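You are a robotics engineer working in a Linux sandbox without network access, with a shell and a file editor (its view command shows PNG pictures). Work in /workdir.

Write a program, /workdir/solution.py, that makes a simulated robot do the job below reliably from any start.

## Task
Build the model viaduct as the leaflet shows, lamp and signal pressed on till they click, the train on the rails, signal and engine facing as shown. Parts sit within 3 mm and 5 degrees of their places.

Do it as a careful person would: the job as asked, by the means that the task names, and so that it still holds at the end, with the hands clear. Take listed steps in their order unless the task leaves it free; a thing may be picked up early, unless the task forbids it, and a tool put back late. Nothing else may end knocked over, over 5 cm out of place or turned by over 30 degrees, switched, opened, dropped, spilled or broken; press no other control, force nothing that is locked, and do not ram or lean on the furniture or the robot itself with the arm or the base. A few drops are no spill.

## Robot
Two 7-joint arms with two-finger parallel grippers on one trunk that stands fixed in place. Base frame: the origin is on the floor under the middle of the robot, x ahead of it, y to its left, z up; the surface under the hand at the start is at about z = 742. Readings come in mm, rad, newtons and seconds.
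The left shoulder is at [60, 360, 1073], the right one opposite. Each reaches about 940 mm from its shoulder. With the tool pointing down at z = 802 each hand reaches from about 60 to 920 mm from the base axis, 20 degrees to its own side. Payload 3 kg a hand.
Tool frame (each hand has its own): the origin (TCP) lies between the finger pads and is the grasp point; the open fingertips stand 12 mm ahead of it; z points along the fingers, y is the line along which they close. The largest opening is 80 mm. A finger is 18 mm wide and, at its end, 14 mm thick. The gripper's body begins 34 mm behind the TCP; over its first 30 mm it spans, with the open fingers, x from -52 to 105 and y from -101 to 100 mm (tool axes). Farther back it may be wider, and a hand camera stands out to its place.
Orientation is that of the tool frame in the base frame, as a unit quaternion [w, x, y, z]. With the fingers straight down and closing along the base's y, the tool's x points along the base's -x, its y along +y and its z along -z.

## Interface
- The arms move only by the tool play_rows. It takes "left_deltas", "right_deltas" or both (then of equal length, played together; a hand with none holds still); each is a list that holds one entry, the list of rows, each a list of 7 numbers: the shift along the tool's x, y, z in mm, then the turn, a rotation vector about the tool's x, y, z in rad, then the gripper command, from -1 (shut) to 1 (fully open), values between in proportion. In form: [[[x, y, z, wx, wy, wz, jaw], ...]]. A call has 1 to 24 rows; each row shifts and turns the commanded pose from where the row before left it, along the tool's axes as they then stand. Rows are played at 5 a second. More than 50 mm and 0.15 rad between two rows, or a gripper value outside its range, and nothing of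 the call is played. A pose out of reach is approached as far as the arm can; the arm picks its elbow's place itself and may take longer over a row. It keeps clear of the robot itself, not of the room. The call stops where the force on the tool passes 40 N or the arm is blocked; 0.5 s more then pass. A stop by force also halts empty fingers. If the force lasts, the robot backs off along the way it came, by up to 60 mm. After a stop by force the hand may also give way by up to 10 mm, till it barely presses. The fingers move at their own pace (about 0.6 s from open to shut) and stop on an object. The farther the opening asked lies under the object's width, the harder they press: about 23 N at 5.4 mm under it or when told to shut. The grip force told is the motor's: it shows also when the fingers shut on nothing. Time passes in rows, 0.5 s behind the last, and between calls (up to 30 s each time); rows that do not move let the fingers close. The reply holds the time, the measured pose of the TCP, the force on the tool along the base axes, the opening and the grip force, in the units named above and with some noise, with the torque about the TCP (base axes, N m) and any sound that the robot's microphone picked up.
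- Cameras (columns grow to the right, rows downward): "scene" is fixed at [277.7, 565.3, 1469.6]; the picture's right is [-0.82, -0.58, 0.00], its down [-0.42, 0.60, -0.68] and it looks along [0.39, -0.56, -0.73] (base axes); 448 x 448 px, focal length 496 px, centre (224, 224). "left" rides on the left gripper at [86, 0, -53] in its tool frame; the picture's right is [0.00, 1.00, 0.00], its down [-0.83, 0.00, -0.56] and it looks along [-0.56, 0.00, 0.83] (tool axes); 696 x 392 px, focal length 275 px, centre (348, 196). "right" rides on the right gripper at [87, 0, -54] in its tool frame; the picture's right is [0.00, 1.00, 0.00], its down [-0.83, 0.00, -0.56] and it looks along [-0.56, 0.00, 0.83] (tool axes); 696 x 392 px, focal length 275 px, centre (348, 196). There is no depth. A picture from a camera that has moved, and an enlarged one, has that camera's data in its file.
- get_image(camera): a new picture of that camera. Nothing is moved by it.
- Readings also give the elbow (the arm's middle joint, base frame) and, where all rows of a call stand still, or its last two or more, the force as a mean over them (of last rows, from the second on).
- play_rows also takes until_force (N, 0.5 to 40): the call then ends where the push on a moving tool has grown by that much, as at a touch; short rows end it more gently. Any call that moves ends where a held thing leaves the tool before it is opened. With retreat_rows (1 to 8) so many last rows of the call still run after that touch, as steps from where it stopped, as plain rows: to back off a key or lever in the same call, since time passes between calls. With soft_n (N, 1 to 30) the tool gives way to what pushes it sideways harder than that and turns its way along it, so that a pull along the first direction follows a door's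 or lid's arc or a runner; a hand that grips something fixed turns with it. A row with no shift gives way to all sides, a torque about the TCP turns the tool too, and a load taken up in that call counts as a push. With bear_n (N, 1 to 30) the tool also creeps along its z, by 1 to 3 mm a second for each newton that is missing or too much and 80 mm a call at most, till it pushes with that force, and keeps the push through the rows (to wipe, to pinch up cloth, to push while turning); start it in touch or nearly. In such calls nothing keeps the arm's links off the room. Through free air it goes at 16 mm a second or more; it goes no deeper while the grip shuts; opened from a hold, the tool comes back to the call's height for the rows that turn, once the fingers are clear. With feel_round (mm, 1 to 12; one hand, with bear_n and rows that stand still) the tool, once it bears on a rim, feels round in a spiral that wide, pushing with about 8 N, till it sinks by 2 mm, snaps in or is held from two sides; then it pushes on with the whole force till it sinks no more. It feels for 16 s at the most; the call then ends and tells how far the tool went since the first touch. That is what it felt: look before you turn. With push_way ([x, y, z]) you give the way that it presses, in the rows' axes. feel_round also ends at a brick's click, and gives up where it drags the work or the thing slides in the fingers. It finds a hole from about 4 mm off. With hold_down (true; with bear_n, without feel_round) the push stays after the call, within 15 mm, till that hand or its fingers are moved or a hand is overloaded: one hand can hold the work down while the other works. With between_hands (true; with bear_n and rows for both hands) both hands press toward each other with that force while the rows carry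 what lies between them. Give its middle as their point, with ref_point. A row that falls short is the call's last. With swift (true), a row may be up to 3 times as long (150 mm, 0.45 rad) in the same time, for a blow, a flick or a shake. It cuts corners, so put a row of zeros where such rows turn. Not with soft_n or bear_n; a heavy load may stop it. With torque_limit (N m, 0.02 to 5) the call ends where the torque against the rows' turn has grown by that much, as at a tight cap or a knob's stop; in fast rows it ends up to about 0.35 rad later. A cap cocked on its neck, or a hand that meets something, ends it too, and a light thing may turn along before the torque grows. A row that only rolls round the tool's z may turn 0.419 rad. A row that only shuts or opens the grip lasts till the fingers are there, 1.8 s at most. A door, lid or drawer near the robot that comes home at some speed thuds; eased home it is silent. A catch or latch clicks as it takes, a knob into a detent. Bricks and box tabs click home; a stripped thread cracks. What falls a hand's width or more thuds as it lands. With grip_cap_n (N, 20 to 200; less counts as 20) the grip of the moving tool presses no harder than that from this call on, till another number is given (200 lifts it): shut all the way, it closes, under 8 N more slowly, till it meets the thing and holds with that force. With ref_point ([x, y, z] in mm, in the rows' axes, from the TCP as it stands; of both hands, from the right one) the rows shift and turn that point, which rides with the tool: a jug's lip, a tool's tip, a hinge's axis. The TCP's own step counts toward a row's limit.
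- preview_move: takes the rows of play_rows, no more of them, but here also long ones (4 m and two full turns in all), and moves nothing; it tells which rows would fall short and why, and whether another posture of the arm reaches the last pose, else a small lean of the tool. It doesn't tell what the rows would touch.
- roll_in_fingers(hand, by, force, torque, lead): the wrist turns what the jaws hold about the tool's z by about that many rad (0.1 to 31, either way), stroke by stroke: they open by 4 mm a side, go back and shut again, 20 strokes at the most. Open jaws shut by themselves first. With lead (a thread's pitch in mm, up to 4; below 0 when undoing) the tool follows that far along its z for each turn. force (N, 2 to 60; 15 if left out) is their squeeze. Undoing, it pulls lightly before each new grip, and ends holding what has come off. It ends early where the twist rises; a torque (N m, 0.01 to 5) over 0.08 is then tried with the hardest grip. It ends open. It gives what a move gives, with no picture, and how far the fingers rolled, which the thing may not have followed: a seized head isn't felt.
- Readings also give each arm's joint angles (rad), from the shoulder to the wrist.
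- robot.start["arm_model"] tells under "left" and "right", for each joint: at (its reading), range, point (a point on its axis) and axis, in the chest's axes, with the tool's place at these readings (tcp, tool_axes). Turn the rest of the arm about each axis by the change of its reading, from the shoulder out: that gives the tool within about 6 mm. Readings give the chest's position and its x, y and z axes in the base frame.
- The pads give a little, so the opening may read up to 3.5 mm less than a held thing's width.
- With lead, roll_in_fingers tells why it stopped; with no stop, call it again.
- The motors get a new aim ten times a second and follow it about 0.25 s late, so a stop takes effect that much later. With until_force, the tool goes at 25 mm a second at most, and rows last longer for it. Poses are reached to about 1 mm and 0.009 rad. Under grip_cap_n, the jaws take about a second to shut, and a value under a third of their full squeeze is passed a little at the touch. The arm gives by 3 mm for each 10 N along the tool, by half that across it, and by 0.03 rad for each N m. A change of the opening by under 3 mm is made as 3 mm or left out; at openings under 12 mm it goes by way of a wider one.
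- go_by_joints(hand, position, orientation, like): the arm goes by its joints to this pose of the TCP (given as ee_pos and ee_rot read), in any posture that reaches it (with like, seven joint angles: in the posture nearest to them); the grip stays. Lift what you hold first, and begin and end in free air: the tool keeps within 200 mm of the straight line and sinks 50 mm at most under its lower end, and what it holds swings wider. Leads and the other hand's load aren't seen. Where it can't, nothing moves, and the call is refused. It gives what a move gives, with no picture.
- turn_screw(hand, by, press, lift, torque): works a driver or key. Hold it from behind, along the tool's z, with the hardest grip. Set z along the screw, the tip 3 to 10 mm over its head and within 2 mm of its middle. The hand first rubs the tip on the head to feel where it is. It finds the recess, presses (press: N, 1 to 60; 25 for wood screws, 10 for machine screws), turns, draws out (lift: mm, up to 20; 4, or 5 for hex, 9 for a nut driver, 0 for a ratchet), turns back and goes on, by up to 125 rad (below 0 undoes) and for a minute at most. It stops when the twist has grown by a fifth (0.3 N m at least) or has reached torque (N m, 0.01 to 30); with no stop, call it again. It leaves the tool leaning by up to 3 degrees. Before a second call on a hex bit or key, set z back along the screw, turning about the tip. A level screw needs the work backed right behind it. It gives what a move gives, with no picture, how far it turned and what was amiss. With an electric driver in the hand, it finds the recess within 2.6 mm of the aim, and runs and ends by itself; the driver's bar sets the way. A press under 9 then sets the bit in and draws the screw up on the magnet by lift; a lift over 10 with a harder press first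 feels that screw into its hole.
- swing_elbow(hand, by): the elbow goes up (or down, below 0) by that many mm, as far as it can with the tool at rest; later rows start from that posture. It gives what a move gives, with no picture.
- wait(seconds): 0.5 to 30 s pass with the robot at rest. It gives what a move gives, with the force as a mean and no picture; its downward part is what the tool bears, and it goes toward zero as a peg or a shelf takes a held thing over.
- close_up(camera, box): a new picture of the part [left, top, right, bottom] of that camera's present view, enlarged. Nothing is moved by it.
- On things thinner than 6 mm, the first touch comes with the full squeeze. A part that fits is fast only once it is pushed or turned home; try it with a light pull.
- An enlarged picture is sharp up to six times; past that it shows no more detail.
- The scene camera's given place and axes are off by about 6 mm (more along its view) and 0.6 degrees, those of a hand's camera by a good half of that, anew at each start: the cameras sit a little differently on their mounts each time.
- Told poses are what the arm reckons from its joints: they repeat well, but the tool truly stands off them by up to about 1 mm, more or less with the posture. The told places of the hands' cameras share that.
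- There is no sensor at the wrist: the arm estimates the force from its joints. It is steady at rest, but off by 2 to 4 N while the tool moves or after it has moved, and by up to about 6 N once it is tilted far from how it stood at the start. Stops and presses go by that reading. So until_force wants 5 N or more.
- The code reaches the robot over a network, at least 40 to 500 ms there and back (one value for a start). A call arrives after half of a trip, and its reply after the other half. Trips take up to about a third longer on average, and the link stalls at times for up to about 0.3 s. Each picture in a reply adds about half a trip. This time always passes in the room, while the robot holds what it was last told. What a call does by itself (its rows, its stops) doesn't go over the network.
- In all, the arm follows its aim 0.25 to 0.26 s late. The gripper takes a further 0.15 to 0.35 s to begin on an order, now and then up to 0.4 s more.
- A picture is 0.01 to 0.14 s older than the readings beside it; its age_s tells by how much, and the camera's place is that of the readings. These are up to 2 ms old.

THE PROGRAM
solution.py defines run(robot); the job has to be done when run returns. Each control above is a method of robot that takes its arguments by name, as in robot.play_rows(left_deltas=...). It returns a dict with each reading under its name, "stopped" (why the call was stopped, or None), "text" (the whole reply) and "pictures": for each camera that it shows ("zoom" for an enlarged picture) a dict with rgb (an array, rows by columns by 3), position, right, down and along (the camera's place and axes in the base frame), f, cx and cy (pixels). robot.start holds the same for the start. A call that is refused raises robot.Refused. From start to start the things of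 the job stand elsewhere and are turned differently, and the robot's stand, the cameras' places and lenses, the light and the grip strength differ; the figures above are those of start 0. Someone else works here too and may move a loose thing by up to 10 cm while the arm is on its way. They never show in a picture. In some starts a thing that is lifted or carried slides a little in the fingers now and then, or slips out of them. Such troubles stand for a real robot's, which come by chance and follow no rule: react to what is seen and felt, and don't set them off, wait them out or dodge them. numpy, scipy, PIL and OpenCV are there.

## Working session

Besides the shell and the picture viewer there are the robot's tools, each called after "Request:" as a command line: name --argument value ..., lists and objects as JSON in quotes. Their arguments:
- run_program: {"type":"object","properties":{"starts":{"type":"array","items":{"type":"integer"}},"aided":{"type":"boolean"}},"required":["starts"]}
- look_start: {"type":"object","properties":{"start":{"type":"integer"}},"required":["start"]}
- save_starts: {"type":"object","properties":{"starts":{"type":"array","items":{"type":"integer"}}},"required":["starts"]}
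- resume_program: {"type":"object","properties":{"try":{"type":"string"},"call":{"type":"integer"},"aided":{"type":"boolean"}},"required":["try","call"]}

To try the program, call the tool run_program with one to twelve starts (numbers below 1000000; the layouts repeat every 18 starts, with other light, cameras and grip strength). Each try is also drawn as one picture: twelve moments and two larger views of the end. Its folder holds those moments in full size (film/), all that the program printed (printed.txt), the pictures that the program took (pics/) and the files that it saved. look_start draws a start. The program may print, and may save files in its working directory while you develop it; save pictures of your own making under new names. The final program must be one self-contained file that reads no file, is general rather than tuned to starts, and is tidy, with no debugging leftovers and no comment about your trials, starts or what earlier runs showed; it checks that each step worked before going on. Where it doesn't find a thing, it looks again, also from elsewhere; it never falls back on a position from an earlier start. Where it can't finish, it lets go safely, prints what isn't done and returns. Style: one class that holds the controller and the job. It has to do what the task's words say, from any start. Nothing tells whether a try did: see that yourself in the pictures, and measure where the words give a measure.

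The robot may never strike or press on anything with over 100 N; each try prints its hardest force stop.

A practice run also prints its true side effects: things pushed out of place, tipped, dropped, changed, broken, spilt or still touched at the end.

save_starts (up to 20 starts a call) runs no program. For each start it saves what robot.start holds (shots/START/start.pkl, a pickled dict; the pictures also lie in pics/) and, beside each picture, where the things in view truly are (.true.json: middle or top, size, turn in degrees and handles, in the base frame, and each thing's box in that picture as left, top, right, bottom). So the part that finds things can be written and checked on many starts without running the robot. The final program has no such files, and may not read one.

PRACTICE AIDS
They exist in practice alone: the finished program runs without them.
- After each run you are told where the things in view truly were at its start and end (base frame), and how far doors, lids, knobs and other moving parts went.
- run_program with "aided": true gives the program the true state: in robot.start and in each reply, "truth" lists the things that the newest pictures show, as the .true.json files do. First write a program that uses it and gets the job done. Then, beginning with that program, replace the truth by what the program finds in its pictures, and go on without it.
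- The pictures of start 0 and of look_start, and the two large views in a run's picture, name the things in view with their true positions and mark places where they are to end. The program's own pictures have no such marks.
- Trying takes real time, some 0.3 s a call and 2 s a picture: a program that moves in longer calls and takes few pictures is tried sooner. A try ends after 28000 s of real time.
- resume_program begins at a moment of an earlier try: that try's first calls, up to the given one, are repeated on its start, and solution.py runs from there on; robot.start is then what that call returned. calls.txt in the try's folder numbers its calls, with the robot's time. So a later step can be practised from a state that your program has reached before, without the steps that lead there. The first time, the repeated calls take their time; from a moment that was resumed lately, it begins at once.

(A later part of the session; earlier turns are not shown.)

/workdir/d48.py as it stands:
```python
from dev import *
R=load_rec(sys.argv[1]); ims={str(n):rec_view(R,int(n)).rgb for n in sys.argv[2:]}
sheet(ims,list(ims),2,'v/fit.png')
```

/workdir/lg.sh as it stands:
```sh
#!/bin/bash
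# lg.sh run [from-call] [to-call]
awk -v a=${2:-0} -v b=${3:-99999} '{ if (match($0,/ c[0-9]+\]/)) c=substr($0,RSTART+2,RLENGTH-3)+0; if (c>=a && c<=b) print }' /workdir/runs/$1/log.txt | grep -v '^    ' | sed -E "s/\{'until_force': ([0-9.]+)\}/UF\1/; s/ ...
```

```bash
cd /workdir; W=200 ./lg.sh 047_start98 | head -30; W=170 ./lg.sh 047_start98 | grep -E "closely|found" | head -12; python d48.py 047_start98 0 1 2 3 4 5
```

```text
[c236] state 111
[c237] play l 1 t=573 [ 691. -117.8 835.1] err [ 1.3 -0.3 2.1] 0.49 F [-1.5, 0.4, 6.0] gap 44.90 el 1131 
[c238] play l 7 t=575 [ 689.7 -118.5 878.2] err [ 0.3 -1. 0.2] 0.28 F [-0.5, 1.1, -0.9] gap 44.90 el 1153 
[c240] clinging? v1 arch 0.70 0.23
[c241] play l 1 UF10 t=576 [ 685.6 -117.9 878.5] err [0.5 0.2 0.4] 0.38 F [-0.9, 0.5, -0.4] gap 44.90 el 1161 
[c242] play l 24 UF25 t=582 [ 685.9 -117.3 835.1] err [0.7 0.4 1.1] 0.38 F [1.5, -0.3, 2.1] gap 44.90 el 1140 
[c243] play l 7 UF25 t=584 [ 689.5 -117.5 833.8] err [ 4.2 0.1 11.8] 1.26 F [1.7, 2.3, 16.7] gap 45.10 el 1139 
[c244] play l 7 t=586 [ 685.4 -117. 867.3] err [0.4 0.7 0.3] 0.28 F [0.0, 0.5, -0.1] gap 44.90 el 1157 
[c246] clinging? v3 arch 0.74 0.27
[c247] play l 1 UF10 t=588 [ 681.4 -117.1 867.5] err [0.7 0.4 0.4] 0.38 F [0.6, -0.6, -0.3] gap 44.90 el 1161 
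[c248] play l 24 UF32 t=593 [ 689.7 -118.1 834.1] err [ 4.5 -0.5 11.4] 1.28 F [2.7, 2.5, 14.4] gap 45.30 el 1135 
[c249] play l 7 t=595 [ 685.8 -118. 868.4] err [ 0.9 -0.3 0.7] 0.28 F [0.3, 0.2, -0.8] gap 44.90 el 1155 
[c251] clinging? v5 arch 0.63 0.24
[c252] play l 1 UF10 t=597 [ 682. -118. 867.4] err [ 1.2 -0.1 -0.6] 0.28 F [0.4, 0.0, -0.2] gap 44.90 el 1159 
[c253] play l 24 UF32 t=602 [ 690.2 -118.7 834. ] err [ 5.2 -1. 9.4] 1.28 F [3.4, 3.9, 14.1] gap 45.30 el 1134 
[c253] MISHAP the arch clings to a finger
[c254] play l 7 t=604 [ 686.4 -119.1 869.3] err [ 1.7 -1.4 -0.3] 0.28 F [0.3, -0.1, -1.1] gap 44.90 el 1154 
[c255] play l 19 t=609 [ 379. 478. 1060.7] err [-1. -2. 0.7] 0.51 F [1.9, -0.4, 0.1] gap 44.90 el 1373 
[c256] play r 12 t=612 [ 630.2 -117.9 1004.9] err [ 0.9 0.7 -0.3] 0.15 F [0.2, -1.5, -0.5] gap 44.60 el 1331 
[c258] play r 14 t=616 [ 690.4 -132.8 1011.8] err [0.3 0.1 0.1] 0.17 F [-0.2, 1.2, -0.3] gap 44.60 el 1296 
[c260] play r 14 t=620 [ 695. -118.7 1012.8] err [-0. 0.1 0.7] 0.14 F [-0.1, 0.2, -0.9] gap 44.60 el 1337 
[c261] model v7 <687.1,-71.9,742.9 yaw-88.5 tilt0.1> 0.73 <687.1,-71.9,742.9 yaw-88.5 tilt0.1> 0.68 <687.1,-71.9,742.9 yaw-88.5 tilt0.1> 0.63
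[c261] review engine 0.42 <802.5,-68.4,742.7 yaw8.0 tilt4.6>
[c261] review wagon 0.39 <768.7,-271.2,744.9 yaw35.1 tilt2.3>
[c261] review lamp 0.60 <770.0,-382.3,750.1 yaw104.3 tilt94.2>
[c261] review parapet 0.59 <691.3,-306.4,742.5 yaw67.8 tilt0.2>
[c261] review parapet 0.61 <853.2,-357.3,742.5 yaw2.0 tilt2.0>
[c261] built v8 arch 0.49 <685.2,-1.7,806.8 yaw-88.2 tilt0.3> d [ 0.2 0.2 -0.1] [0.2 0.3 0.3]
[c261] built v7 arch 0.07 <688.0,-142.3,806.3 yaw91.4 tilt3.1> d [ 0.2 -0.7 -0.7] [ 0.7 3.1 -0.1]
[c261] review arch 0.06 <689.4,-142.5,806.4 yaw90.8 tilt0.6>
[c271] closely arch [703.8 -29. 880.4] 4 [0.0, 0.16] <685.0,-2.1,844.1 yaw91.5 tilt5.1>
[c281] closely arch [ 689.6 -142.6 826.4] 4 [0.0, 0.0, 0.13] <767.1,-119.7,742.0 yaw8.4 tilt2.2>
[c298] closely arch [ 777.5 -115.8 775.7] 4 [0.0, 0.12] <771.2,-95.0,763.6 yaw-166.0 tilt93.6>
[c342] closely arch [674.1 5.5 866.1] 4 [0.0, 0.15] <684.5,20.7,835.8 yaw-88.4 tilt46.5>
[c348] model found 2 0.76 <686.7,-72.0,743.3 yaw-88.5 tilt0.0> <686.9,-72.1,742.5 yaw-88.6 tilt0.1>
[c365] closely arch [689.9 -3.9 866. ] 4 [0.0, 0.09] <686.7,-19.7,844.1 yaw92.5 tilt3.5>
[c375] closely arch [ 689.6 -142.6 826.4] 4 [0.0, 0.0, 0.12] <768.0,-115.7,742.0 yaw8.9 tilt5.2>
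[c392] closely arch [ 753. -122.3 792.5] 4 [0.0, 0.13] <766.9,-116.2,743.8 yaw10.7 tilt7.3>
[c434] closely arch [ 791.1 -100.7 792.6] 4 [0.0, 0.15] <792.5,-91.6,772.6 yaw-127.6 tilt88.3>
[c447] closely arch [713.1 5.1 881. ] 4 [0.0, 0.16] <688.1,-1.7,845.1 yaw91.6 tilt1.6>
[c452] model found 2 0.76 <686.9,-71.9,742.9 yaw-88.5 tilt0.1> <687.2,-71.9,742.7 yaw-88.7 tilt0.2>
[c467] closely arch [ 689.6 -142.6 826.4] 4 [0.0, 0.0, 0.12] <770.5,-112.2,778.4 yaw166.8 tilt88.7>
```

View /workdir/v/fit.png

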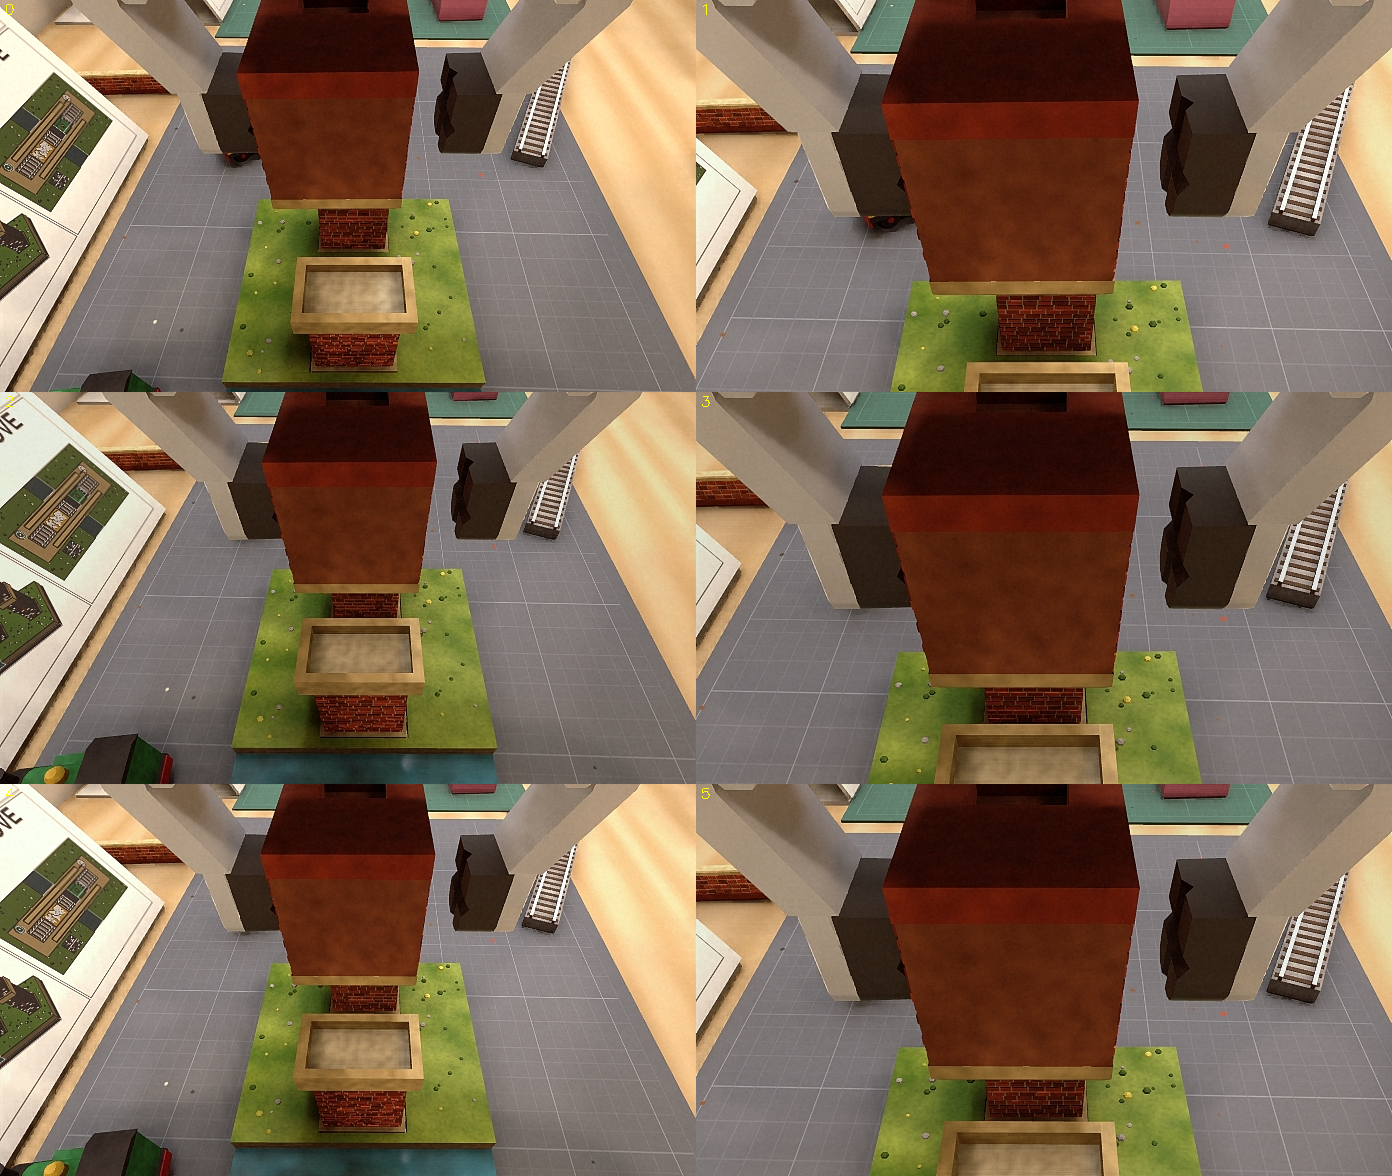

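```bash
cd /workdir && ls && grep -n "def release" -A 70 src/50_grasp.py | head -150
```

```text
build.py
cal.pkl
chk.sh
d1.py
d10.py
d11.py
d12.py
d13.py
d14.py
d15.py
d16.py
d17.py
d18.py
d19.py
d2.py
d20.py
d21.py
d22.py
d23.py
d24.py
d25.py
d26.py
d27.py
d28.py
d29.py
d3.py
d30.py
d31.py
d32.py
d33.py
d34.py
d35.py
d36.py
d37.py
d38.py
d39.py
d4.py
d40.py
d41.py
d42.py
d43.py
d44.py
d45.py
d46.py
d47.py
d48.py
d49.py
d5.py
d50.py
d51.py
d52.py
d53.py
d54.py
d55.py
d56.py
d57.py
d58.py
d59.py
d6.py
d60.py
d61.py
d62.py
d63.py
d64.py
d65.py
d66.py
d67.py
d68.py
d7.py
d8.py
d9.py
debug.py
dev.py
dims.py
e1.py
e70.py
e71.py
e72.py
e73.py
e74.py
e75.py
e76.py
e77.py
e78.py
e79.py
e80.py
e81.py
e82.py
e83.py
e84.py
e85.py
ed.py
judge.py
lg.sh
lib0.py
lint.py
mkset.py
mkset2.py
o1.txt
o2.txt
p40.py
p41.py
p42.py
p43.py
p44.py
p45.py
p46.py
p47.py
p48.py
p49.py
p50.py
p51.py
p52.py
p53.py
p60.py
p61.py
pics
pp.py
probe_head.py
reflow.py
runs
runsA.txt
runsB.txt
sheet.py
shots
showfit.py
sim.py
sm.sh
solution.py
src
src_013
src_015
src_018
src_019
src_021
src_029
src_031b
src_033
src_035
src_036
src_038
src_040
src_042
src_pre
src_tmp0
src_tmp2
start0
t_bear.py
t_col.py
t_col2.py
t_det.py
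t_dims.py
t_false.py
t_far.py
t_feat.py
t_feat2.py
t_hut.py
t_ik.py
t_leaf.py
t_load.py
t_miss.py
t_model.py
t_model2.py
t_model3.py
t_plan.py
t_plan64.py
t_refit.py
t_same.py
t_score.py
t_score2.py
t_score3.py
t_shut.py
t_surv.py
t_surv2.py
t_surv3.py
t_surv4.py
t_why.py
tab.py
v
vw.py
zf.py
zoomfit.py
```

```bash
cd /workdir && grep -n "    def " src/*.py | awk -F: '{print $1":"$2":"$3}' | sed 's/    def //' | cut -c1-120
```

```text
src/10_solids.py:81:occupant(points)
src/10_solids.py:157:gathered(field, moved)
src/10_solids.py:160:turned(frame, vectors)
src/35_find.py:170:padded(z, paint)
src/35_find.py:279:worth(view)
src/35_find.py:292:marked(heading)
src/35_find.py:395:covered(place)
src/35_find.py:427:poses_of(unknowns)
src/35_find.py:430:misfit(unknowns)
src/50_grasp.py:294:leg(a, b, turned)
src/50_grasp.py:301:within_reach(frame)
src/60_job.py:20:__init__(self, robot)
src/60_job.py:50:things(self, but=())
src/60_job.py:55:cloud(self, but=())
src/60_job.py:58:built(self)
src/60_job.py:61:members(self, but=None)
src/60_job.py:65:loose(self, kind=None)
src/60_job.py:69:lost(self)
src/60_job.py:73:missed(self)
src/60_job.py:77:on_model(self, point)
src/60_job.py:80:lose(self, part)
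src/60_job.py:85:doubt(self, part)
src/60_job.py:90:enter(self, part, slot)
src/60_job.py:93:unseat(self, part)
src/60_job.py:97:move_model(self, frame)
src/60_job.py:104:tool(self, hand)
src/60_job.py:108:gap(self, hand)
src/60_job.py:111:deltas(self, hand, way)
src/60_job.py:117:gets_through(self, hand, poses)
src/60_job.py:124:play(self, hand, poses, **options)
src/60_job.py:144:check_load(self, hand)
src/60_job.py:152:move(self, hand, *targets)
src/60_job.py:159:rise(self, hand, height)
src/60_job.py:162:back_off(self, hand)
src/60_job.py:166:feel_toward(self, hand, target, force, step, slack=np.inf)
src/60_job.py:177:set_jaws(self, hand, opening)
src/60_job.py:188:way_to(self, hand, target, room=0.3)
src/60_job.py:212:laden_skin(self, hand)
src/60_job.py:216:go(self, hand, target)
src/60_job.py:221:travel(self, hand, target)
src/60_job.py:233:wound_up(self, hand)
src/60_job.py:238:straighten(self, hand, target=None)
src/60_job.py:256:park(self, hand)
src/60_job.py:266:look(self, hand, points=None, zoom=1.0)
src/60_job.py:289:views_from(self, hand, spots, zoom, most=6)
src/60_job.py:304:find_bench(self)
src/60_job.py:319:sweep(self, hand, swing=0)
src/60_job.py:327:calibrate_camera(self, hand)
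src/60_job.py:345:survey(self)
src/60_job.py:354:find_all(self, above, views)
src/60_job.py:364:find_lost(self, views, layer, area, usual=False, level=TABLE_Z)
src/60_job.py:389:times_fooled(self, kind, frame)
src/60_job.py:394:seated(self, views, part, slot, goal)
src/60_job.py:401:review(self, views)
src/60_job.py:419:review_part(self, views, part)
src/60_job.py:433:bears_others(self, slot)
src/60_job.py:438:look_around(self, spot, swing)
src/60_job.py:445:search_in(self, views, area, swing=0)
src/60_job.py:455:follow_hints(self, swing)
src/60_job.py:468:look_closely(self, part, spot, swing, hint=None)
src/60_job.py:487:look_for_lost(self, swing)
src/60_job.py:501:measure_loose(self, hand, part)
src/60_job.py:519:measure_load(self, hand, view)
src/60_job.py:526:    worth(fit)
src/60_job.py:544:fit_model(self, views, guess, but=None)
src/60_job.py:559:find_model(self)
src/60_job.py:572:measure_model(self, views, slot)
src/60_job.py:591:cloud_at_turn(self, slot, part)
src/60_job.py:599:free_spots(self, kind, cloud, aside=False)
src/60_job.py:608:    worth(spot)
src/60_job.py:619:costs_at(self, kind, frame, grasps, cloud, seating=False)
src/60_job.py:622:take_costs(self, part, grasps, cloud)
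src/60_job.py:626:options(self, part, slot, grasps)
src/60_job.py:636:grasps_for(self, part, slot, makeshift)
src/60_job.py:644:plan(self, options, spot=None, early=False)
src/60_job.py:667:best_plan(self, parts, slot, early=False)
src/60_job.py:689:plan_hand_over(self, part, slot)
src/60_job.py:715:cheapest_take(self, part, cloud)
src/60_job.py:719:last_slot_for(self, part)
src/60_job.py:722:move_aside(self, part)
src/60_job.py:725:clear_away(self, part, slot)
src/60_job.py:728:lift_out(self, slot)
src/60_job.py:737:dig_out(self, part)
src/60_job.py:748:dismantle(self)
src/60_job.py:756:rescue(self, part, slot)
src/60_job.py:768:next_move(self, slot)
src/60_job.py:795:take(self, plan)
src/60_job.py:820:grip(self, hand, part, grasp, target)
src/60_job.py:830:look_at_load(self, hand, around=())
src/60_job.py:838:release(self, hand)
src/60_job.py:858:clinging(self, hand, load)
src/60_job.py:867:set_down(self, hand, frame)
src/60_job.py:883:hand_over(self, plan)
src/60_job.py:898:line_up(self, hand, slot, twin, views, height)
src/60_job.py:920:land(self, hand, target, height, force=7, step=1.5, depth=2.5, slack=3)
src/60_job.py:929:seat(self, hand, slot, target, height)
src/60_job.py:941:has_swung(self, hand)
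src/60_job.py:947:find_stud(self, hand, target, height)
src/60_job.py:952:find_groove(self, hand, target, height)
src/60_job.py:966:outlooks(self, hand, slot, over)
src/60_job.py:973:build_in(self, hand, slot, twin)
src/60_job.py:991:press_on(self, hand)
src/60_job.py:1009:check_built_in(self, view, slot, part, goal)
src/60_job.py:1017:advance(self, slot)
src/60_job.py:1037:inspect(self)
src/60_job.py:1045:put_away(self, hand)
src/60_job.py:1064:withdraw(self)
src/60_job.py:1075:recover(self, spot, swing)
src/60_job.py:1084:build(self)
src/60_job.py:1111:run(self)
```

```bash
cd /workdir && sed -n 100,265p src/60_job.py
```

```text
            slot.part.frame = frame @ slot.place

    # ------------------------------------------------------------ moving

    def tool(self, hand):
        w, x, y, z = self.reading[hand + '_ee_rot']
        return pose(self.reading[hand + '_ee_pos'], Rotation.from_quat([x, y, z, w]).as_matrix())

    def gap(self, hand):
        return self.reading[hand + '_finger_gap']

    def deltas(self, hand, way):
        """The robot's argument for the rows that lead from each pose of a way to the next."""
        jaw = self.opening[hand] / 40 - 1
        rows = [[*twist_between(pose(), inverse(a) @ b).tolist(), jaw] for a, b in zip(way, way[1:])]
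        return {hand + '_deltas': [rows]}

    def gets_through(self, hand, poses):
        """Whether the arm, from the posture that it has, can follow the poses."""
        way = [self.aim[hand], *poses[::-1 - len(poses) // 24][::-1]]
        with suppress(self.robot.Refused):
            return 'every row is in reach' in self.robot.preview_move(**self.deltas(hand, way))['text']
        return False

    def play(self, hand, poses, **options):
        """Moves the tool through the poses, a row each; gives the reason if it was stopped on the way."""
        self.parked[hand] = False
        for first in range(0, len(poses), 24):
            way = [self.aim[hand], *poses[first:first + 24]]
            self.reading = self.robot.play_rows(**self.deltas(hand, way), **options)
            stopped, tool = self.reading['stopped'], self.tool(hand)
            self.clicked |= 'snap' in self.reading['text']
            self.aim[hand] = aim = nearest_on_way(way, tool) if stopped else way[-1]
            note_play(self, hand, way[1:], options) #D
            miss = twist_between(aim, tool)
            if not options and np.linalg.norm(self.reading[hand + '_force']) < 6:
                self.aim[hand] = twisted(aim, miss - miss.clip(-PLAY, PLAY) * np.repeat([0.6, 1], 3), aim[:3, 3])
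            if not stopped and (np.abs(miss) > 5 * PLAY).any():
                stopped = FELL_SHORT
            self.check_load(hand)
            if stopped:
                return stopped
        return None

    def check_load(self, hand):
        load = self.load.get(hand)
        if load and (self.gap(hand) < max(1.0, load.width - 12) or 'left the tool' in (self.reading['stopped'] or '')):
            del self.load[hand]
            load.part.frame = self.tool(hand) @ load.offset
            self.lose(load.part)
            raise RuntimeError(f'the {load.part.kind.name} slipped out of the fingers')

    def move(self, hand, *targets):
        """Goes slowly and straight through a few poses near to things; any touch is a mishap."""
        stops = [self.aim[hand], *targets]
        stopped = self.play(hand, [tool for a, b in zip(stops, stops[1:]) for tool in line(a, b, 8)], until_force=10)
        if stopped:
            raise RuntimeError('the hand met something')

    def rise(self, hand, height):
        self.play(hand, line(self.aim[hand], shifted(self.aim[hand], height * Z), 10))

    def back_off(self, hand):
        """Slides the open fingers off whatever is between them."""
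        self.play(hand, line(self.aim[hand], shifted(self.aim[hand], 45 * way_off(self.aim[hand])), 10))

    def feel_toward(self, hand, target, force, step, slack=np.inf):
        """Goes toward a pose till the push grows by the force; tells whether it got within 'slack' mm of its height.

        The force reading wanders, so a stop short of that counts only if it happens again.
        """
        for _ in range(2):
            self.play(hand, line(self.aim[hand], target, step), until_force=force)
            if self.tool(hand)[2, 3] - target[2, 3] < slack:
                return True
        return False

    def set_jaws(self, hand, opening):
        """Opens or shuts the fingers; an order that they don't follow is given again with another width."""
        before = self.gap(hand)
        for change in (0, 4, 0, 8, 0):
            self.opening[hand] = opening + (change if opening < 70 else -change)
            self.play(hand, [self.aim[hand]])
            if abs(self.gap(hand) - opening) < max(3.2, abs(before - opening) - 2):
                self.opening[hand] *= opening > 0
                return
        raise RuntimeError('the fingers do not follow')

    def way_to(self, hand, target, room=0.3):
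        """Poses that lead to a target from above, where the hand and its load keep 'room' mm from all else."""
        arm, start, load, other = self.arms[hand], self.aim[hand], self.load.get(hand), other_hand(hand)
        opening = round(max(self.gap(hand), self.opening[hand]))
        carried = [(HAND_BODY, pose()), (fingers(opening), pose())] + ([(load.part.kind, load.offset)] if load else [])
        cloud = self.cloud()
        if other in self.load:
            cloud = np.vstack([cloud, apply(self.aim[other], self.laden_skin(other))])
        if not keeps_clear(carried, [shifted(target, rise * Z) for rise in range(0, 100, 12)], cloud, room):
            return None
        far = np.linalg.norm(target[:2, 3] - start[:2, 3]) > 80
        if load and far:
            way = low_way(arm, start, target, self.laden_skin(hand), cloud, self.mat, 12 + 0.12 * load.part.kind.radius)
            if followable(arm, [start, *way]):
                return way
        over = partial(way_over, arm, carried=carried, cloud=cloud,
                       floor=110 * (far and not load), step=25 if load else 45)
        way = over(start, target)
        if way is None and solve_arm(arm, [target])[1][0] > 0:
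            midway = pose((520, 200 * SIDE[hand], 960), turn(Y, 180))
            legs = [over(start, midway), over(midway, target)]
            way = None if None in legs else legs[0] + legs[1]
        return way

    def laden_skin(self, hand):
        load = self.load[hand]
        return np.vstack([hand_skin(load.opening), apply(load.offset, load.part.kind.skin)])

    def go(self, hand, target):
        """Goes to a pose over whatever is in the way, with the other hand out of the way."""
        self.park(other_hand(hand))
        self.travel(hand, target)

    def travel(self, hand, target):
        """Goes to a pose; where the arm's posture won't allow that, it is straightened first."""
        stopped, way = FELL_SHORT, self.way_to(hand, target)
        if way and (self.wound_up(hand) < 0.9 or hand in self.load and self.gets_through(hand, way)):
            stopped = self.play(hand, way)
        if stopped == FELL_SHORT:
            self.straighten(hand)
            way = self.way_to(hand, target)
            stopped = self.play(hand, way) if way else 'there is no clear way for the hand'
        if stopped:
            raise RuntimeError(stopped)

    def wound_up(self, hand):
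        """How far (rad) the shoulder is turned from the elbow-up posture that all planning reckons with."""
        angles, room, _ = solve_arm(self.arms[hand], [self.aim[hand]])
        return abs(angles[0, 0] - self.reading[hand + '_joint angles'][0]) if room[0] > 0.02 else np.pi

    def straighten(self, hand, target=None):
        """Takes the arm, high over the bench, by its joints into the elbow-up posture."""
        goals = [pose((x, y * SIDE[hand], 1040), turn(Y, 180))
                 for x, y in ((540, 250), (480, 80), (600, 380), (440, 300))]
        self.rise(hand, max(0, 1030 - self.aim[hand][2, 3]))
        for _ in range(3):
            for goal in goals if target is None else [target, *goals]:
                x, y, z, w = Rotation.from_matrix(goal[:3, :3]).as_quat().tolist()
                like = solve_arm(self.arms[hand], [goal])[0][0].tolist()
                with suppress(self.robot.Refused):
                    self.reading = self.robot.go_by_joints(hand=hand, position=goal[:3, 3].tolist(),
                                                           orientation=[w, x, y, z], like=like)
                    note('straighten', hand, self.reading['stopped']) #D
                    self.aim[hand] = self.tool(hand)
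                    return self.check_load(hand)
            self.play(hand, line(self.aim[hand], part_way(self.aim[hand], goals[0], 0.5), 25))
        raise RuntimeError('the arm cannot be straightened')

    def park(self, hand):
        if not self.parked[hand]:
            target = pose((380, 480 * SIDE[hand], 1060), turn(Y, 180))
            self.travel(hand, target)
            if self.wound_up(hand) > 0.45:
                self.straighten(hand, target)
            self.parked[hand] = True

    # ------------------------------------------------------------ looking
```

```bash
cd /workdir && sed -n 790,1135p src/60_job.py; cat p61.py; cat p60.py; cat build.py
```

```text
            self.doubt(part)
        raise RuntimeError(f'there is no way to take the {slot.kind.name} to its place')

    # ------------------------------------------------------------ handling

    def take(self, plan):
        """Goes over the part, looks again, and grips it; gives the plan as it then stands."""
        part = plan.part
        for _ in range(4):
            note_plan(plan) #D
            hand, grasp = plan.hand, plan.grasp
            if abs(self.opening[hand] - grasp.opening) > 1:
                self.set_jaws(hand, grasp.opening)
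            self.go(hand, shifted(part.frame @ grasp.taking, 50 * way_off(part.frame @ grasp.taking)))
            if self.measure_loose(hand, part) < 5:
                break
            plan = self.best_plan([part], plan.slot, plan.early)
            if plan is None:
                raise RuntimeError(f'the {part.kind.name} cannot be taken where it now lies')
        else:
            raise RuntimeError(f'the {part.kind.name} does not keep still')
        target = part.frame @ grasp.taking
        self.move(hand, shifted(target, 35 * way_off(target)))
        if not self.feel_toward(hand, target, 7, 5, slack=2):
            self.doubt(part)
            raise RuntimeError(f'the fingers met something on their way to the {part.kind.name}')
        self.load[hand] = self.grip(hand, part, grasp, target)
        part.frame = None
        return plan

    def grip(self, hand, part, grasp, target):
        """Shuts the fingers at a grasp's pose; gives the load that they then hold."""
        self.set_jaws(hand, 0)
        if abs(self.gap(hand) + 1 - grasp.width) > 3.5:
            self.phantoms.append((part.kind, apply(target @ inverse(grasp.taking), part.kind.centre)))
            raise RuntimeError(f'the fingers missed the {part.kind.name}')
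        off_centre = twist_between(pose(), inverse(self.tool(hand)) @ target) * (1, 0, 1, 0, 1, 0)
        return SimpleNamespace(part=part, width=grasp.width, opening=grasp.opening,
                               offset=twisted(inverse(grasp.frame), off_centre, np.zeros(3)))

    def look_at_load(self, hand, around=()):
        """Measures the held part; gives the picture, in which that part now counts as blocking the view."""
        load = self.load[hand]
        view = self.look(hand, np.vstack([apply(self.tool(hand) @ load.offset, load.part.kind.corners), *around]))
        self.measure_load(hand, view)
        view.blockers.append((load.part.kind, view.tool @ load.offset))
        return view

    def release(self, hand):
        """Lets go and backs off; gives a picture of the place where the part is left.

        A part that clings to a pad is stood on its place again, and the pad is pushed down off it.
        """
        self.set_jaws(hand, self.load[hand].opening)
        load, seat = self.load.pop(hand), self.aim[hand]
        kind = load.part.kind
        load.part.frame = place = self.tool(hand) @ load.offset
        for force in (25, 32, 32):
            self.back_off(hand)
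            view = self.look(hand, apply(place, 1.6 * kind.corners - 0.6 * kind.centre))
            in_place = settle([view], kind, place, self.things([load.part]), 3, loose=3)[1] > VERY_SURE
            shift = None if in_place else self.clinging(hand, load)
            if shift is None:
                return view
            self.move(hand, self.aim[hand] @ pose(-shift))
            self.feel_toward(hand, shifted(seat @ pose(-shift), -11 * Z), force, 2)
        raise RuntimeError(f'the {kind.name} clings to a finger')

    def clinging(self, hand, load):
        """How far, in the tool frame, a part that was let go has gone along with a pad; None if it hasn't."""
        kind, others = load.part.kind, self.things([load.part])
        view = self.look(hand, apply(self.tool(hand) @ load.offset, kind.corners))
        shifts = [side * (self.gap(hand) - load.width) / 2 * Y for side in (1, -1)]
        fits = [fit_in_hand(view, kind, view.tool @ pose(shift) @ load.offset, others, 2.5)[1] for shift in shifts]
        note('clinging?', f'v{view.number}', kind.name, *fits) #D
        return shifts[np.argmax(fits)] if max(fits) > SURE else None

    def set_down(self, hand, frame):
        """Leaves the held part on the table."""
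        load = self.load[hand]
        self.go(hand, shifted(frame @ inverse(load.offset), 25 * Z))
        self.look_at_load(hand)
        target = frame @ inverse(load.offset)
        if angle_between(target, self.aim[hand]) > 12:
            raise RuntimeError(f'the {load.part.kind.name} has swung round in the fingers')
        self.move(hand, shifted(target, 9 * Z))
        self.feel_toward(hand, shifted(target, -7 * Z), 5, 1.5, slack=10)
        wide = min(80, load.opening + 24)
        if crowding(target, wide, self.cloud()) < 2 and height_over_table(fingers(wide), target) > 2:
            load.opening = wide
        self.release(hand)
        load.part.frame = shifted(load.part.frame, (frame[2, 3] - load.part.frame[2, 3]) * Z)

    def hand_over(self, plan):
        """Passes the held part to the other hand."""
        giver, taker = plan.hand, other_hand(plan.hand)
        load = self.load[giver]
        self.go(giver, plan.meeting @ inverse(load.offset))
        self.look_at_load(giver)
        target = self.tool(giver) @ load.offset @ plan.second.frame
        self.set_jaws(taker, plan.second.opening)
        self.travel(taker, target @ pose(-60 * Z))
        self.move(taker, target)
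        taken = self.grip(taker, load.part, plan.second, target)
        self.set_jaws(giver, load.opening)
        self.load = {taker: taken}
        self.play(giver, line(self.aim[giver], self.aim[giver] @ pose(-60 * Z), 10))

    def line_up(self, hand, slot, twin, views, height):
        """Brings the held part to a height over its slot; gives the poses of the part and the tool that seat it."""
        load = self.load[hand]
        goal = self.base.frame @ slot.place @ twin
        for leeway in (2.5, 2.5, 3.2, 4):
            target = shifted(goal @ inverse(load.offset), height * Z)
            if angle_between(target, self.aim[hand]) > 6:
                self.rise(hand, 20)
                self.go(hand, shifted(target, 12 * Z))
            self.move(hand, shifted(target, max(0, self.aim[hand][2, 3] - target[2, 3] - 8) * Z), target)
            around = [apply(goal, slot.kind.corners) + 25 * spread for spread in (X, Y, -X, -Y, -Z)]
            view = self.look_at_load(hand, around)
            held = view.tool @ load.offset
            goal = self.measure_model([*views, view], slot) @ twin
            if slot.kind.name == 'lamp':
                goal = upright_like(goal, held)
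            miss = apply(shifted(goal, height * Z), slot.kind.corners) - apply(held, slot.kind.corners)
            note('miss', np.abs(miss).max(0)) #D
            if np.linalg.norm(miss * (1, 1, 0.5), axis=1).max() < leeway:
                return goal, goal @ inverse(held) @ self.aim[hand]
        raise RuntimeError(f'the {slot.kind.name} will not line up')

    def land(self, hand, target, height, force=7, step=1.5, depth=2.5, slack=3):
        """Lowers the held part from a height at which it is clear of the model; gives how high it comes to rest."""
        if self.aim[hand][2, 3] < target[2, 3] + height - 3:
            self.rise(hand, target[2, 3] + height - self.aim[hand][2, 3])
        self.move(hand, shifted(target, (height - 1.5) * Z))
        self.feel_toward(hand, shifted(target, -depth * Z), force, step, slack)
        note('landed', self.tool(hand)[2, 3] - target[2, 3]) #D
        return self.tool(hand)[2, 3] - target[2, 3]

    def seat(self, hand, slot, target, height):
        """Lowers the held part into its slot, feeling round if it lands high; tells whether it went in."""
        if slot.kind.name in POSTS:
            return self.find_stud(hand, target, height) and self.press_on(hand)
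        if slot.kind.name in INLAYS:
            return self.find_groove(hand, target, height)
        limit = 3.2 if slot.place[2, 3] < self.base.kind.high[2] else 2
        first = self.land(hand, target, height)
        sides = (shifted(target, 2.2 * self.base.frame[:3, :3] @ side) for side in (Y, -Y, X, -X))
        low_enough = first < limit or any(self.land(hand, aim, height) < min(limit, first - 0.6) for aim in sides)
        return low_enough and not self.has_swung(hand)

    def has_swung(self, hand):
        """Whether a bump has turned the held part in the fingers."""
        before = self.load[hand].offset
        self.look_at_load(hand)
        return angle_between(before, self.load[hand].offset) > 8

    def find_stud(self, hand, target, height):
        self.clicked = False
        sides = [0 * X, *(turn(Z, heading) @ X for heading in (0, 180, 60, 240, 120, 300))]
        return any(self.land(hand, shifted(target, 1.3 * side), height, 6, 1.2, slack=8) < 5.5 for side in sides)

    def find_groove(self, hand, target, height):
        """With one end on the rim a long part lands only a little higher than when it is in: this compares."""
        for across in (0, 1.8, -1.8):
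            earlier = []
            for along in (0, 2.4, 0, -2.4, 1.2, -1.2, 3.6, -3.6):
                aim = shifted(target, self.base.frame[:3, :2] @ (along, across))
                landing = self.land(hand, aim, height, depth=7.5, slack=0)
                if landing > 4:
                    break
                if earlier and landing < min(2.2, max(earlier) - 1.3, min(earlier) + 0.8):
                    return True
                earlier.append(landing)
        return False

    def outlooks(self, hand, slot, over):
        """Poses near the one over a slot from which the held part doesn't hide it; a parapet needs a step back."""
        sides = [side * 55 * over[:3, 1] for side in (1, -1)]
        sides.sort(key=lambda side: np.linalg.norm((over[:3, 3] + side)[:2] - (60, 360 * SIDE[hand])))
        steps = (50, 30, 0) if slot.kind.name == 'parapet' else (0,)
        return [shifted(over, side + step * unit(over[:3, 0] * (1, 1, 0))) for step in steps for side in sides]

    def build_in(self, hand, slot, twin):
        """Carries the held part to its slot, seats it and lets go."""
        load, cloud = self.load[hand], self.cloud()
        goal = self.base.frame @ slot.place @ twin
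        clear = (rise for rise in range(11, 60, 2) if gap_between(slot.kind, shifted(goal, rise * Z), cloud, 4) >= 4)
        height = next(clear, 60)
        over = shifted(goal @ inverse(load.offset), (height + 18) * Z)
        self.go(hand, next((tool for tool in self.outlooks(hand, slot, over) if self.way_to(hand, tool, 10)), over))
        views = [self.look_at_load(hand, [apply(goal, 1.5 * slot.kind.corners) - 40 * Z])]
        self.go(hand, shifted(self.measure_model(views, slot) @ twin @ inverse(load.offset), (height + 12) * Z))
        for _ in range(3):
            goal, target = self.line_up(hand, slot, twin, views, height)
            if self.seat(hand, slot, target, height):
                load.part.pressed = slot.kind.name in POSTS
                return self.check_built_in(self.release(hand), slot, load.part, goal)
            self.rise(hand, height)
        raise RuntimeError(f'the {slot.kind.name} does not go in')

    def press_on(self, hand):
        """Presses a post that has found its stud harder and harder; tells whether it clicked home.

        The studs stand outside the deck's supports, so the push is kept leaning toward the model's middle.
        """
        inward = -self.base.frame[:3, 1]
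        touch, start, lean = self.tool(hand)[:3, 3], self.aim[hand], np.zeros(3)
        for depth in range(4, 30, 3):
            if self.clicked or np.linalg.norm(self.reading[hand + '_force']) > 33:
                break
            lean += 0.7 * (touch + 0.4 * inward - self.tool(hand)[:3, 3]) * (1, 1, 0) + 0.4 * inward
            lean *= min(1, 0.4 * depth / np.linalg.norm(lean))
            self.feel_toward(hand, shifted(start, lean - depth * Z), 25, 1.2)
            note('press', depth, lean, (self.tool(hand)[:3, 3] - touch) @ self.base.frame[:3, :3]) #D
        self.play(hand, line(self.aim[hand], at_height(start, self.tool(hand)[2, 3] - 0.5), 4))
        note('pressed', self.clicked, self.tool(hand)[2, 3] - touch[2]) #D
        return self.clicked

    def check_built_in(self, view, slot, part, goal):
        if self.seated([view], part, slot, goal) < VERY_SURE:
            self.lose(part)
            raise RuntimeError(f'the {slot.kind.name} does not sit right')
        self.enter(part, slot)

    # ------------------------------------------------------------ the job

    def advance(self, slot):
        """Moves a part into the slot, or a stage nearer to it."""
        goal = self.base.frame @ slot.place
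        for part in self.loose(slot.kind):
            if sits_at(part.kind, part.frame, goal) and part.pressed == (part.kind.name in POSTS):
                return self.enter(part, slot)
            if part.pressed and np.linalg.norm(part.frame[:3, 3] - goal[:3, 3]) < 6:
                raise RuntimeError(f'the {part.kind.name} has clicked on askew')
        self.inspected = False
        plan = self.take(self.next_move(slot))
        plan.part.early_moves += plan.early
        self.rise(plan.hand, 25)
        if plan.meeting is not None:
            self.hand_over(plan)
            self.set_down(other_hand(plan.hand), plan.end)
        elif plan.twin is None:
            self.set_down(plan.hand, plan.end)
        else:
            self.build_in(plan.hand, slot, plan.twin)

    def inspect(self):
        """Looks the model over from both ends."""
        for end in (-70, 70):
            point = apply(self.base.frame, (end, 0, 125))
            hand = 'left' if point[1] > self.base.frame[1, 3] else 'right'
            self.review(self.views_from(hand, [(point, heading, 25, 210) for heading in (-35, 35)], 1.9))
        self.inspected = True

    def put_away(self, hand):
        """Gets rid of the held part on a free spot: lying as it can rest if possible, else just as it hangs."""
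        load = self.load[hand]
        kind, cloud, jaws = load.part.kind, self.cloud(), fingers(load.opening)
        grasp, spots = SimpleNamespace(frame=inverse(load.offset), opening=load.opening), self.free_spots(kind, cloud)
        stages = [stage for spot in spots for stage in stages_at(spot, kind, self.tool(hand) @ load.offset, cloud)]
        costs = [grasp_costs([self.arms[hand]], kind, stage, [grasp], cloud)[0, 0] for stage in stages]
        targets = [stages[i] @ grasp.frame for i in np.argsort(costs)[:12] if np.isfinite(costs[i])]
        for spot, heading in product(spots, (0, 45, -45, 90, -90)):
            tool = pose(spot, turn(Z, heading) @ turn(Y, 180))
            lowest = min(height_over_table(kind, tool @ load.offset), height_over_table(jaws, tool))
            targets.append(shifted(tool, -lowest * Z))
        target = next((target for target in targets if self.way_to(hand, shifted(target, 12 * Z))), targets[0])
        self.go(hand, shifted(target, 45 * Z))
        spare = min(height_over_table(form, target) for form in (HAND_BODY, jaws))
        self.feel_toward(hand, shifted(target, -min(spare, 20) * Z), 6, 3)
        self.release(hand)
        self.lose(load.part)

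    def withdraw(self):
        """Frees the hands from whatever they touch or hold."""
        for hand in HANDS:
            if hand not in self.load and self.opening[hand] == 0:
                self.set_jaws(hand, min(80, self.gap(hand) + 9))
            if hand in self.load:
                self.rise(hand, 25)
                self.put_away(hand)
            elif self.aim[hand][2, 3] < TABLE_Z + 200:
                self.back_off(hand)

    def recover(self, spot, swing):
        """Clears up after a mishap at a spot, and looks how things stand now."""
        self.withdraw()
        if self.model_support < POOR_SUPPORT + 0.15:
            self.find_model()
            self.look_around(self.base.frame[:3, 3], swing)
        if not self.missed():
            self.look_around(spot, swing)

    def build(self):
        """Works on the first empty slot till there is none; after a mishap it clears up and looks again first."""
        spot = None
        for _ in range(130):
            number = next((slot.number for slot in self.slots if not slot.part), len(self.slots))
            swing = 25 * self.mishaps[number] - 25
            try:
                note_state(self) if spot is None else 0 #D
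                if spot is not None:
                    self.recover(spot, swing)
                    spot = None
                elif number in INSPECTIONS and not self.inspected:
                    self.inspect()
                elif number == len(self.slots):
                    return
                elif self.missed() or any(part.kind is self.slots[number].kind for part in self.lost()):
                    self.look_for_lost(swing)
                else:
                    self.advance(self.slots[number])
            except self.setbacks as mishap:
                note('MISHAP', mishap) #D
                self.mishaps[number] += 1
                spot = min((self.tool(hand)[:3, 3] for hand in HANDS), key=lambda position: position[2])
                if self.mishaps[number] > 11:
                    raise
        raise RuntimeError('the work gets no further')

    def run(self):
        try:
            self.survey()
            self.build()
        except self.setbacks as mishap:
            missing = ', '.join(slot.kind.name for slot in self.slots if not slot.part)
            print(f'Gave up: {mishap}. Not built in: {missing or "nothing, but the last check is not done"}.')
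        for step in (self.withdraw, self.withdraw, *(partial(self.park, hand) for hand in HANDS)):
            try:
                step()
            except self.setbacks as mishap:
                print(f'Could not clear the hands away: {mishap}.')


def run(robot):
    ViaductBuilder(robot).run()
import sys,subprocess
print(subprocess.run('python build.py resume 042_start98 240',shell=True,capture_output=True,text=True).stdout)
open('solution.py','a').write('''
def _probe(self):
    hand='left'; kind=self.kit['arch']; slot=self.slots[6]; _N[1]=236
    part=[p for p in self.parts if p.kind is kind and p.frame is None][0]; part.last_seen=None
    off=pose((-23.92,-0.45,28.82),Rotation.from_matrix([[1,0,-.008],[0,-1,.007],[-.008,-.007,-1]]).as_matrix())
    self.aim[hand]=pose((689.7,-117.5,833.0),self.aim[hand][:3,:3]); self.opening[hand]=0
    self.load[hand]=SimpleNamespace(part=part,width=36,opening=45,offset=off)
    goal=nearest_twin(kind,self.base.frame@slot.place,self.aim[hand]@off)
    advance=self.advance
    def first(slot):
        self.advance=advance
        self.check_built_in(self.release(hand),slot,part,goal)
    self.advance=first; self.lost=lambda: [] if self.advance is first else ViaductBuilder.lost(self)
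    _run0(self)
_run0=ViaductBuilder.run
ViaductBuilder.run=_probe
''')
import sys,subprocess
print(subprocess.run('python build.py resume 042_start98 240',shell=True,capture_output=True,text=True).stdout)
body={
'R1':'''
    self.set_jaws(hand,0); check('shut')
    self.move(hand,shifted(target,45*Z)); self.land(hand,target,43); check('landed')
    self.set_jaws(hand,45); check('open'); self.back_off(hand); check('off')
''',
'R2':'''
    t=target@pose(-4.3*Y)
    self.move(hand,shifted(t,45*Z)); self.land(hand,t,43,depth=5); check('landed')
    self.back_off(hand); check('off')
''',
'R3':'''
    self.set_jaws(hand,0); check('shut')
    self.move(hand,shifted(target,45*Z)); self.land(hand,target,43); check('landed')
    self.set_jaws(hand,45); check('open'); self.set_jaws(hand,53); check('wide'); self.back_off(hand); check('off')
''',
'R4':'''
    self.set_jaws(hand,0); check('shut')
    self.move(hand,shifted(target,45*Z)); self.land(hand,target,43); check('landed')
    self.set_jaws(hand,45); check('open'); self.feel_toward(hand,shifted(self.aim[hand],-4*Z),7,1.0); check('pushed'); self.back_off(hand); check('off')
''',
'R5':'''
    self.set_jaws(hand,0); check('shut')
    self.move(hand,shifted(target,45*Z)); self.land(hand,target,43); check('landed')
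    self.set_jaws(hand,45); check('open'); top=self.aim[hand]
    for d in (4,7,10,13):
        self.play(hand,line(self.aim[hand],shifted(top,-d*Z),1.0),until_force=20); check('pushed %d'%d)
        if self.tool(hand)[2,3]<829: break
    self.back_off(hand); check('off')
'''}[sys.argv[1]]
open('solution.py','a').write('''
def _probe(self):
    hand='left'; kind=self.kit['arch']; slot=self.slots[6]
    off=pose((-23.92,-0.45,28.82),turn(X,180)); target=pose((689.7,-117.5,835.5),self.aim[hand][:3,:3])
    def check(what):
        view=self.look(hand,apply(self.tool(hand)@off,1.3*kind.corners)); half=(self.gap(hand)-36)/2
        out=[round(float(fit_in_hand(view,kind,view.tool@pose(s*half*Y)@off,self.things(),2.5)[1]),2) for s in (-1,0,1)]
        print(what,view.number,self.gap(hand),out,'in slot',round(float(settle([view],kind,self.base.frame@slot.place,self.things(),3,loose=3)[1]),2),self.tool(hand)[:3,3],self.reading['left_force'])
    check('start')
'''+body+'''
ViaductBuilder.run=_probe
''')
import glob,sys,re
parts=[open(f).read().rstrip('\n') for f in sorted(glob.glob('/workdir/src/*.py'))]
s='\n\n\n'.join(parts)+'\n'
if 'final' in sys.argv: s=''.join(l for l in s.splitlines(True) if not l.rstrip().endswith('#D'))
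else: s+='\n\n'+open('/workdir/debug.py').read()
if 'resume' in sys.argv:
    import pickle,zlib,base64
    R=pickle.load(open(glob.glob(f'/workdir/runs/{sys.argv[2]}/rec.pkl')[0],'rb')); r=[r for r in R if r['what']=='state' and r['call']<=int(sys.argv[3])][-1]
    s=s.replace('_STATE = None',f"_STATE = ({r['call']}, {base64.b64encode(zlib.compress(r['blob']))!r})"); print('resume at call',r['call'])
if 'survey' in sys.argv: s+='\nViaductBuilder.build = lambda self: note_state(self)\n'
if 'inject' in sys.argv: s+='''
_seat = ViaductBuilder.seat
def _off(self, hand, slot, target, height):
    o = {9: (2.3, 0), 10: (-3.8, 0), 11: (2.3, 0)}.get(slot.number, (0, 0))
    note('INJECT', slot.kind.name, o)
    return _seat(self, hand, slot, shifted(target, self.base.frame[:3, :2] @ o), height)
ViaductBuilder.seat = _off
'''
if 'stray' in sys.argv: s+='''
_build_in = ViaductBuilder.build_in
_DONE = set()
def _stray(self, hand, slot, twin):
    o = {0: (60, -70, 9), 4: (-45, 30, -6)}.get(slot.number)
    if o and slot.number not in _DONE:
        _DONE.add(slot.number); note('INJECT', slot.kind.name, o); T = self.base.frame
        self.move_model(pose(T[:3, 3] + (o[0], o[1], 0), turn(Z, o[2]) @ T[:3, :3]))
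    return _build_in(self, hand, slot, twin)
ViaductBuilder.build_in = _stray
'''
compile(s,'solution.py','exec'); open('/workdir/solution.py','w').write(s); print(len(s.splitlines()),'lines')
```

```bash
cd /workdir && ls runs | tail -12; W=220 ./lg.sh 047_start98 1 60 2>/dev/null | head -80; cat lg.sh
```

```text
042_start100
042_start94
042_start95
042_start96
042_start97
042_start98
042_start99
043_start98
044_start98
045_start98
046_start98
047_start98
#!/bin/bash
# lg.sh run [from-call] [to-call]
awk -v a=${2:-0} -v b=${3:-99999} '{ if (match($0,/ c[0-9]+\]/)) c=substr($0,RSTART+2,RLENGTH-3)+0; if (c>=a && c<=b) print }' /workdir/runs/$1/log.txt | grep -v '^    ' | sed -E "s/\{'until_force': ([0-9.]+)\}/UF\1/; s/stopped in row ([0-9]+) \((left|right) hand\)/STOP\1/; s/: the force on the tool changed.*as[a-z ]*//; s/^\[[0-9]+s /[/; s/ +/ /g" | cut -c1-${W:-200}
```

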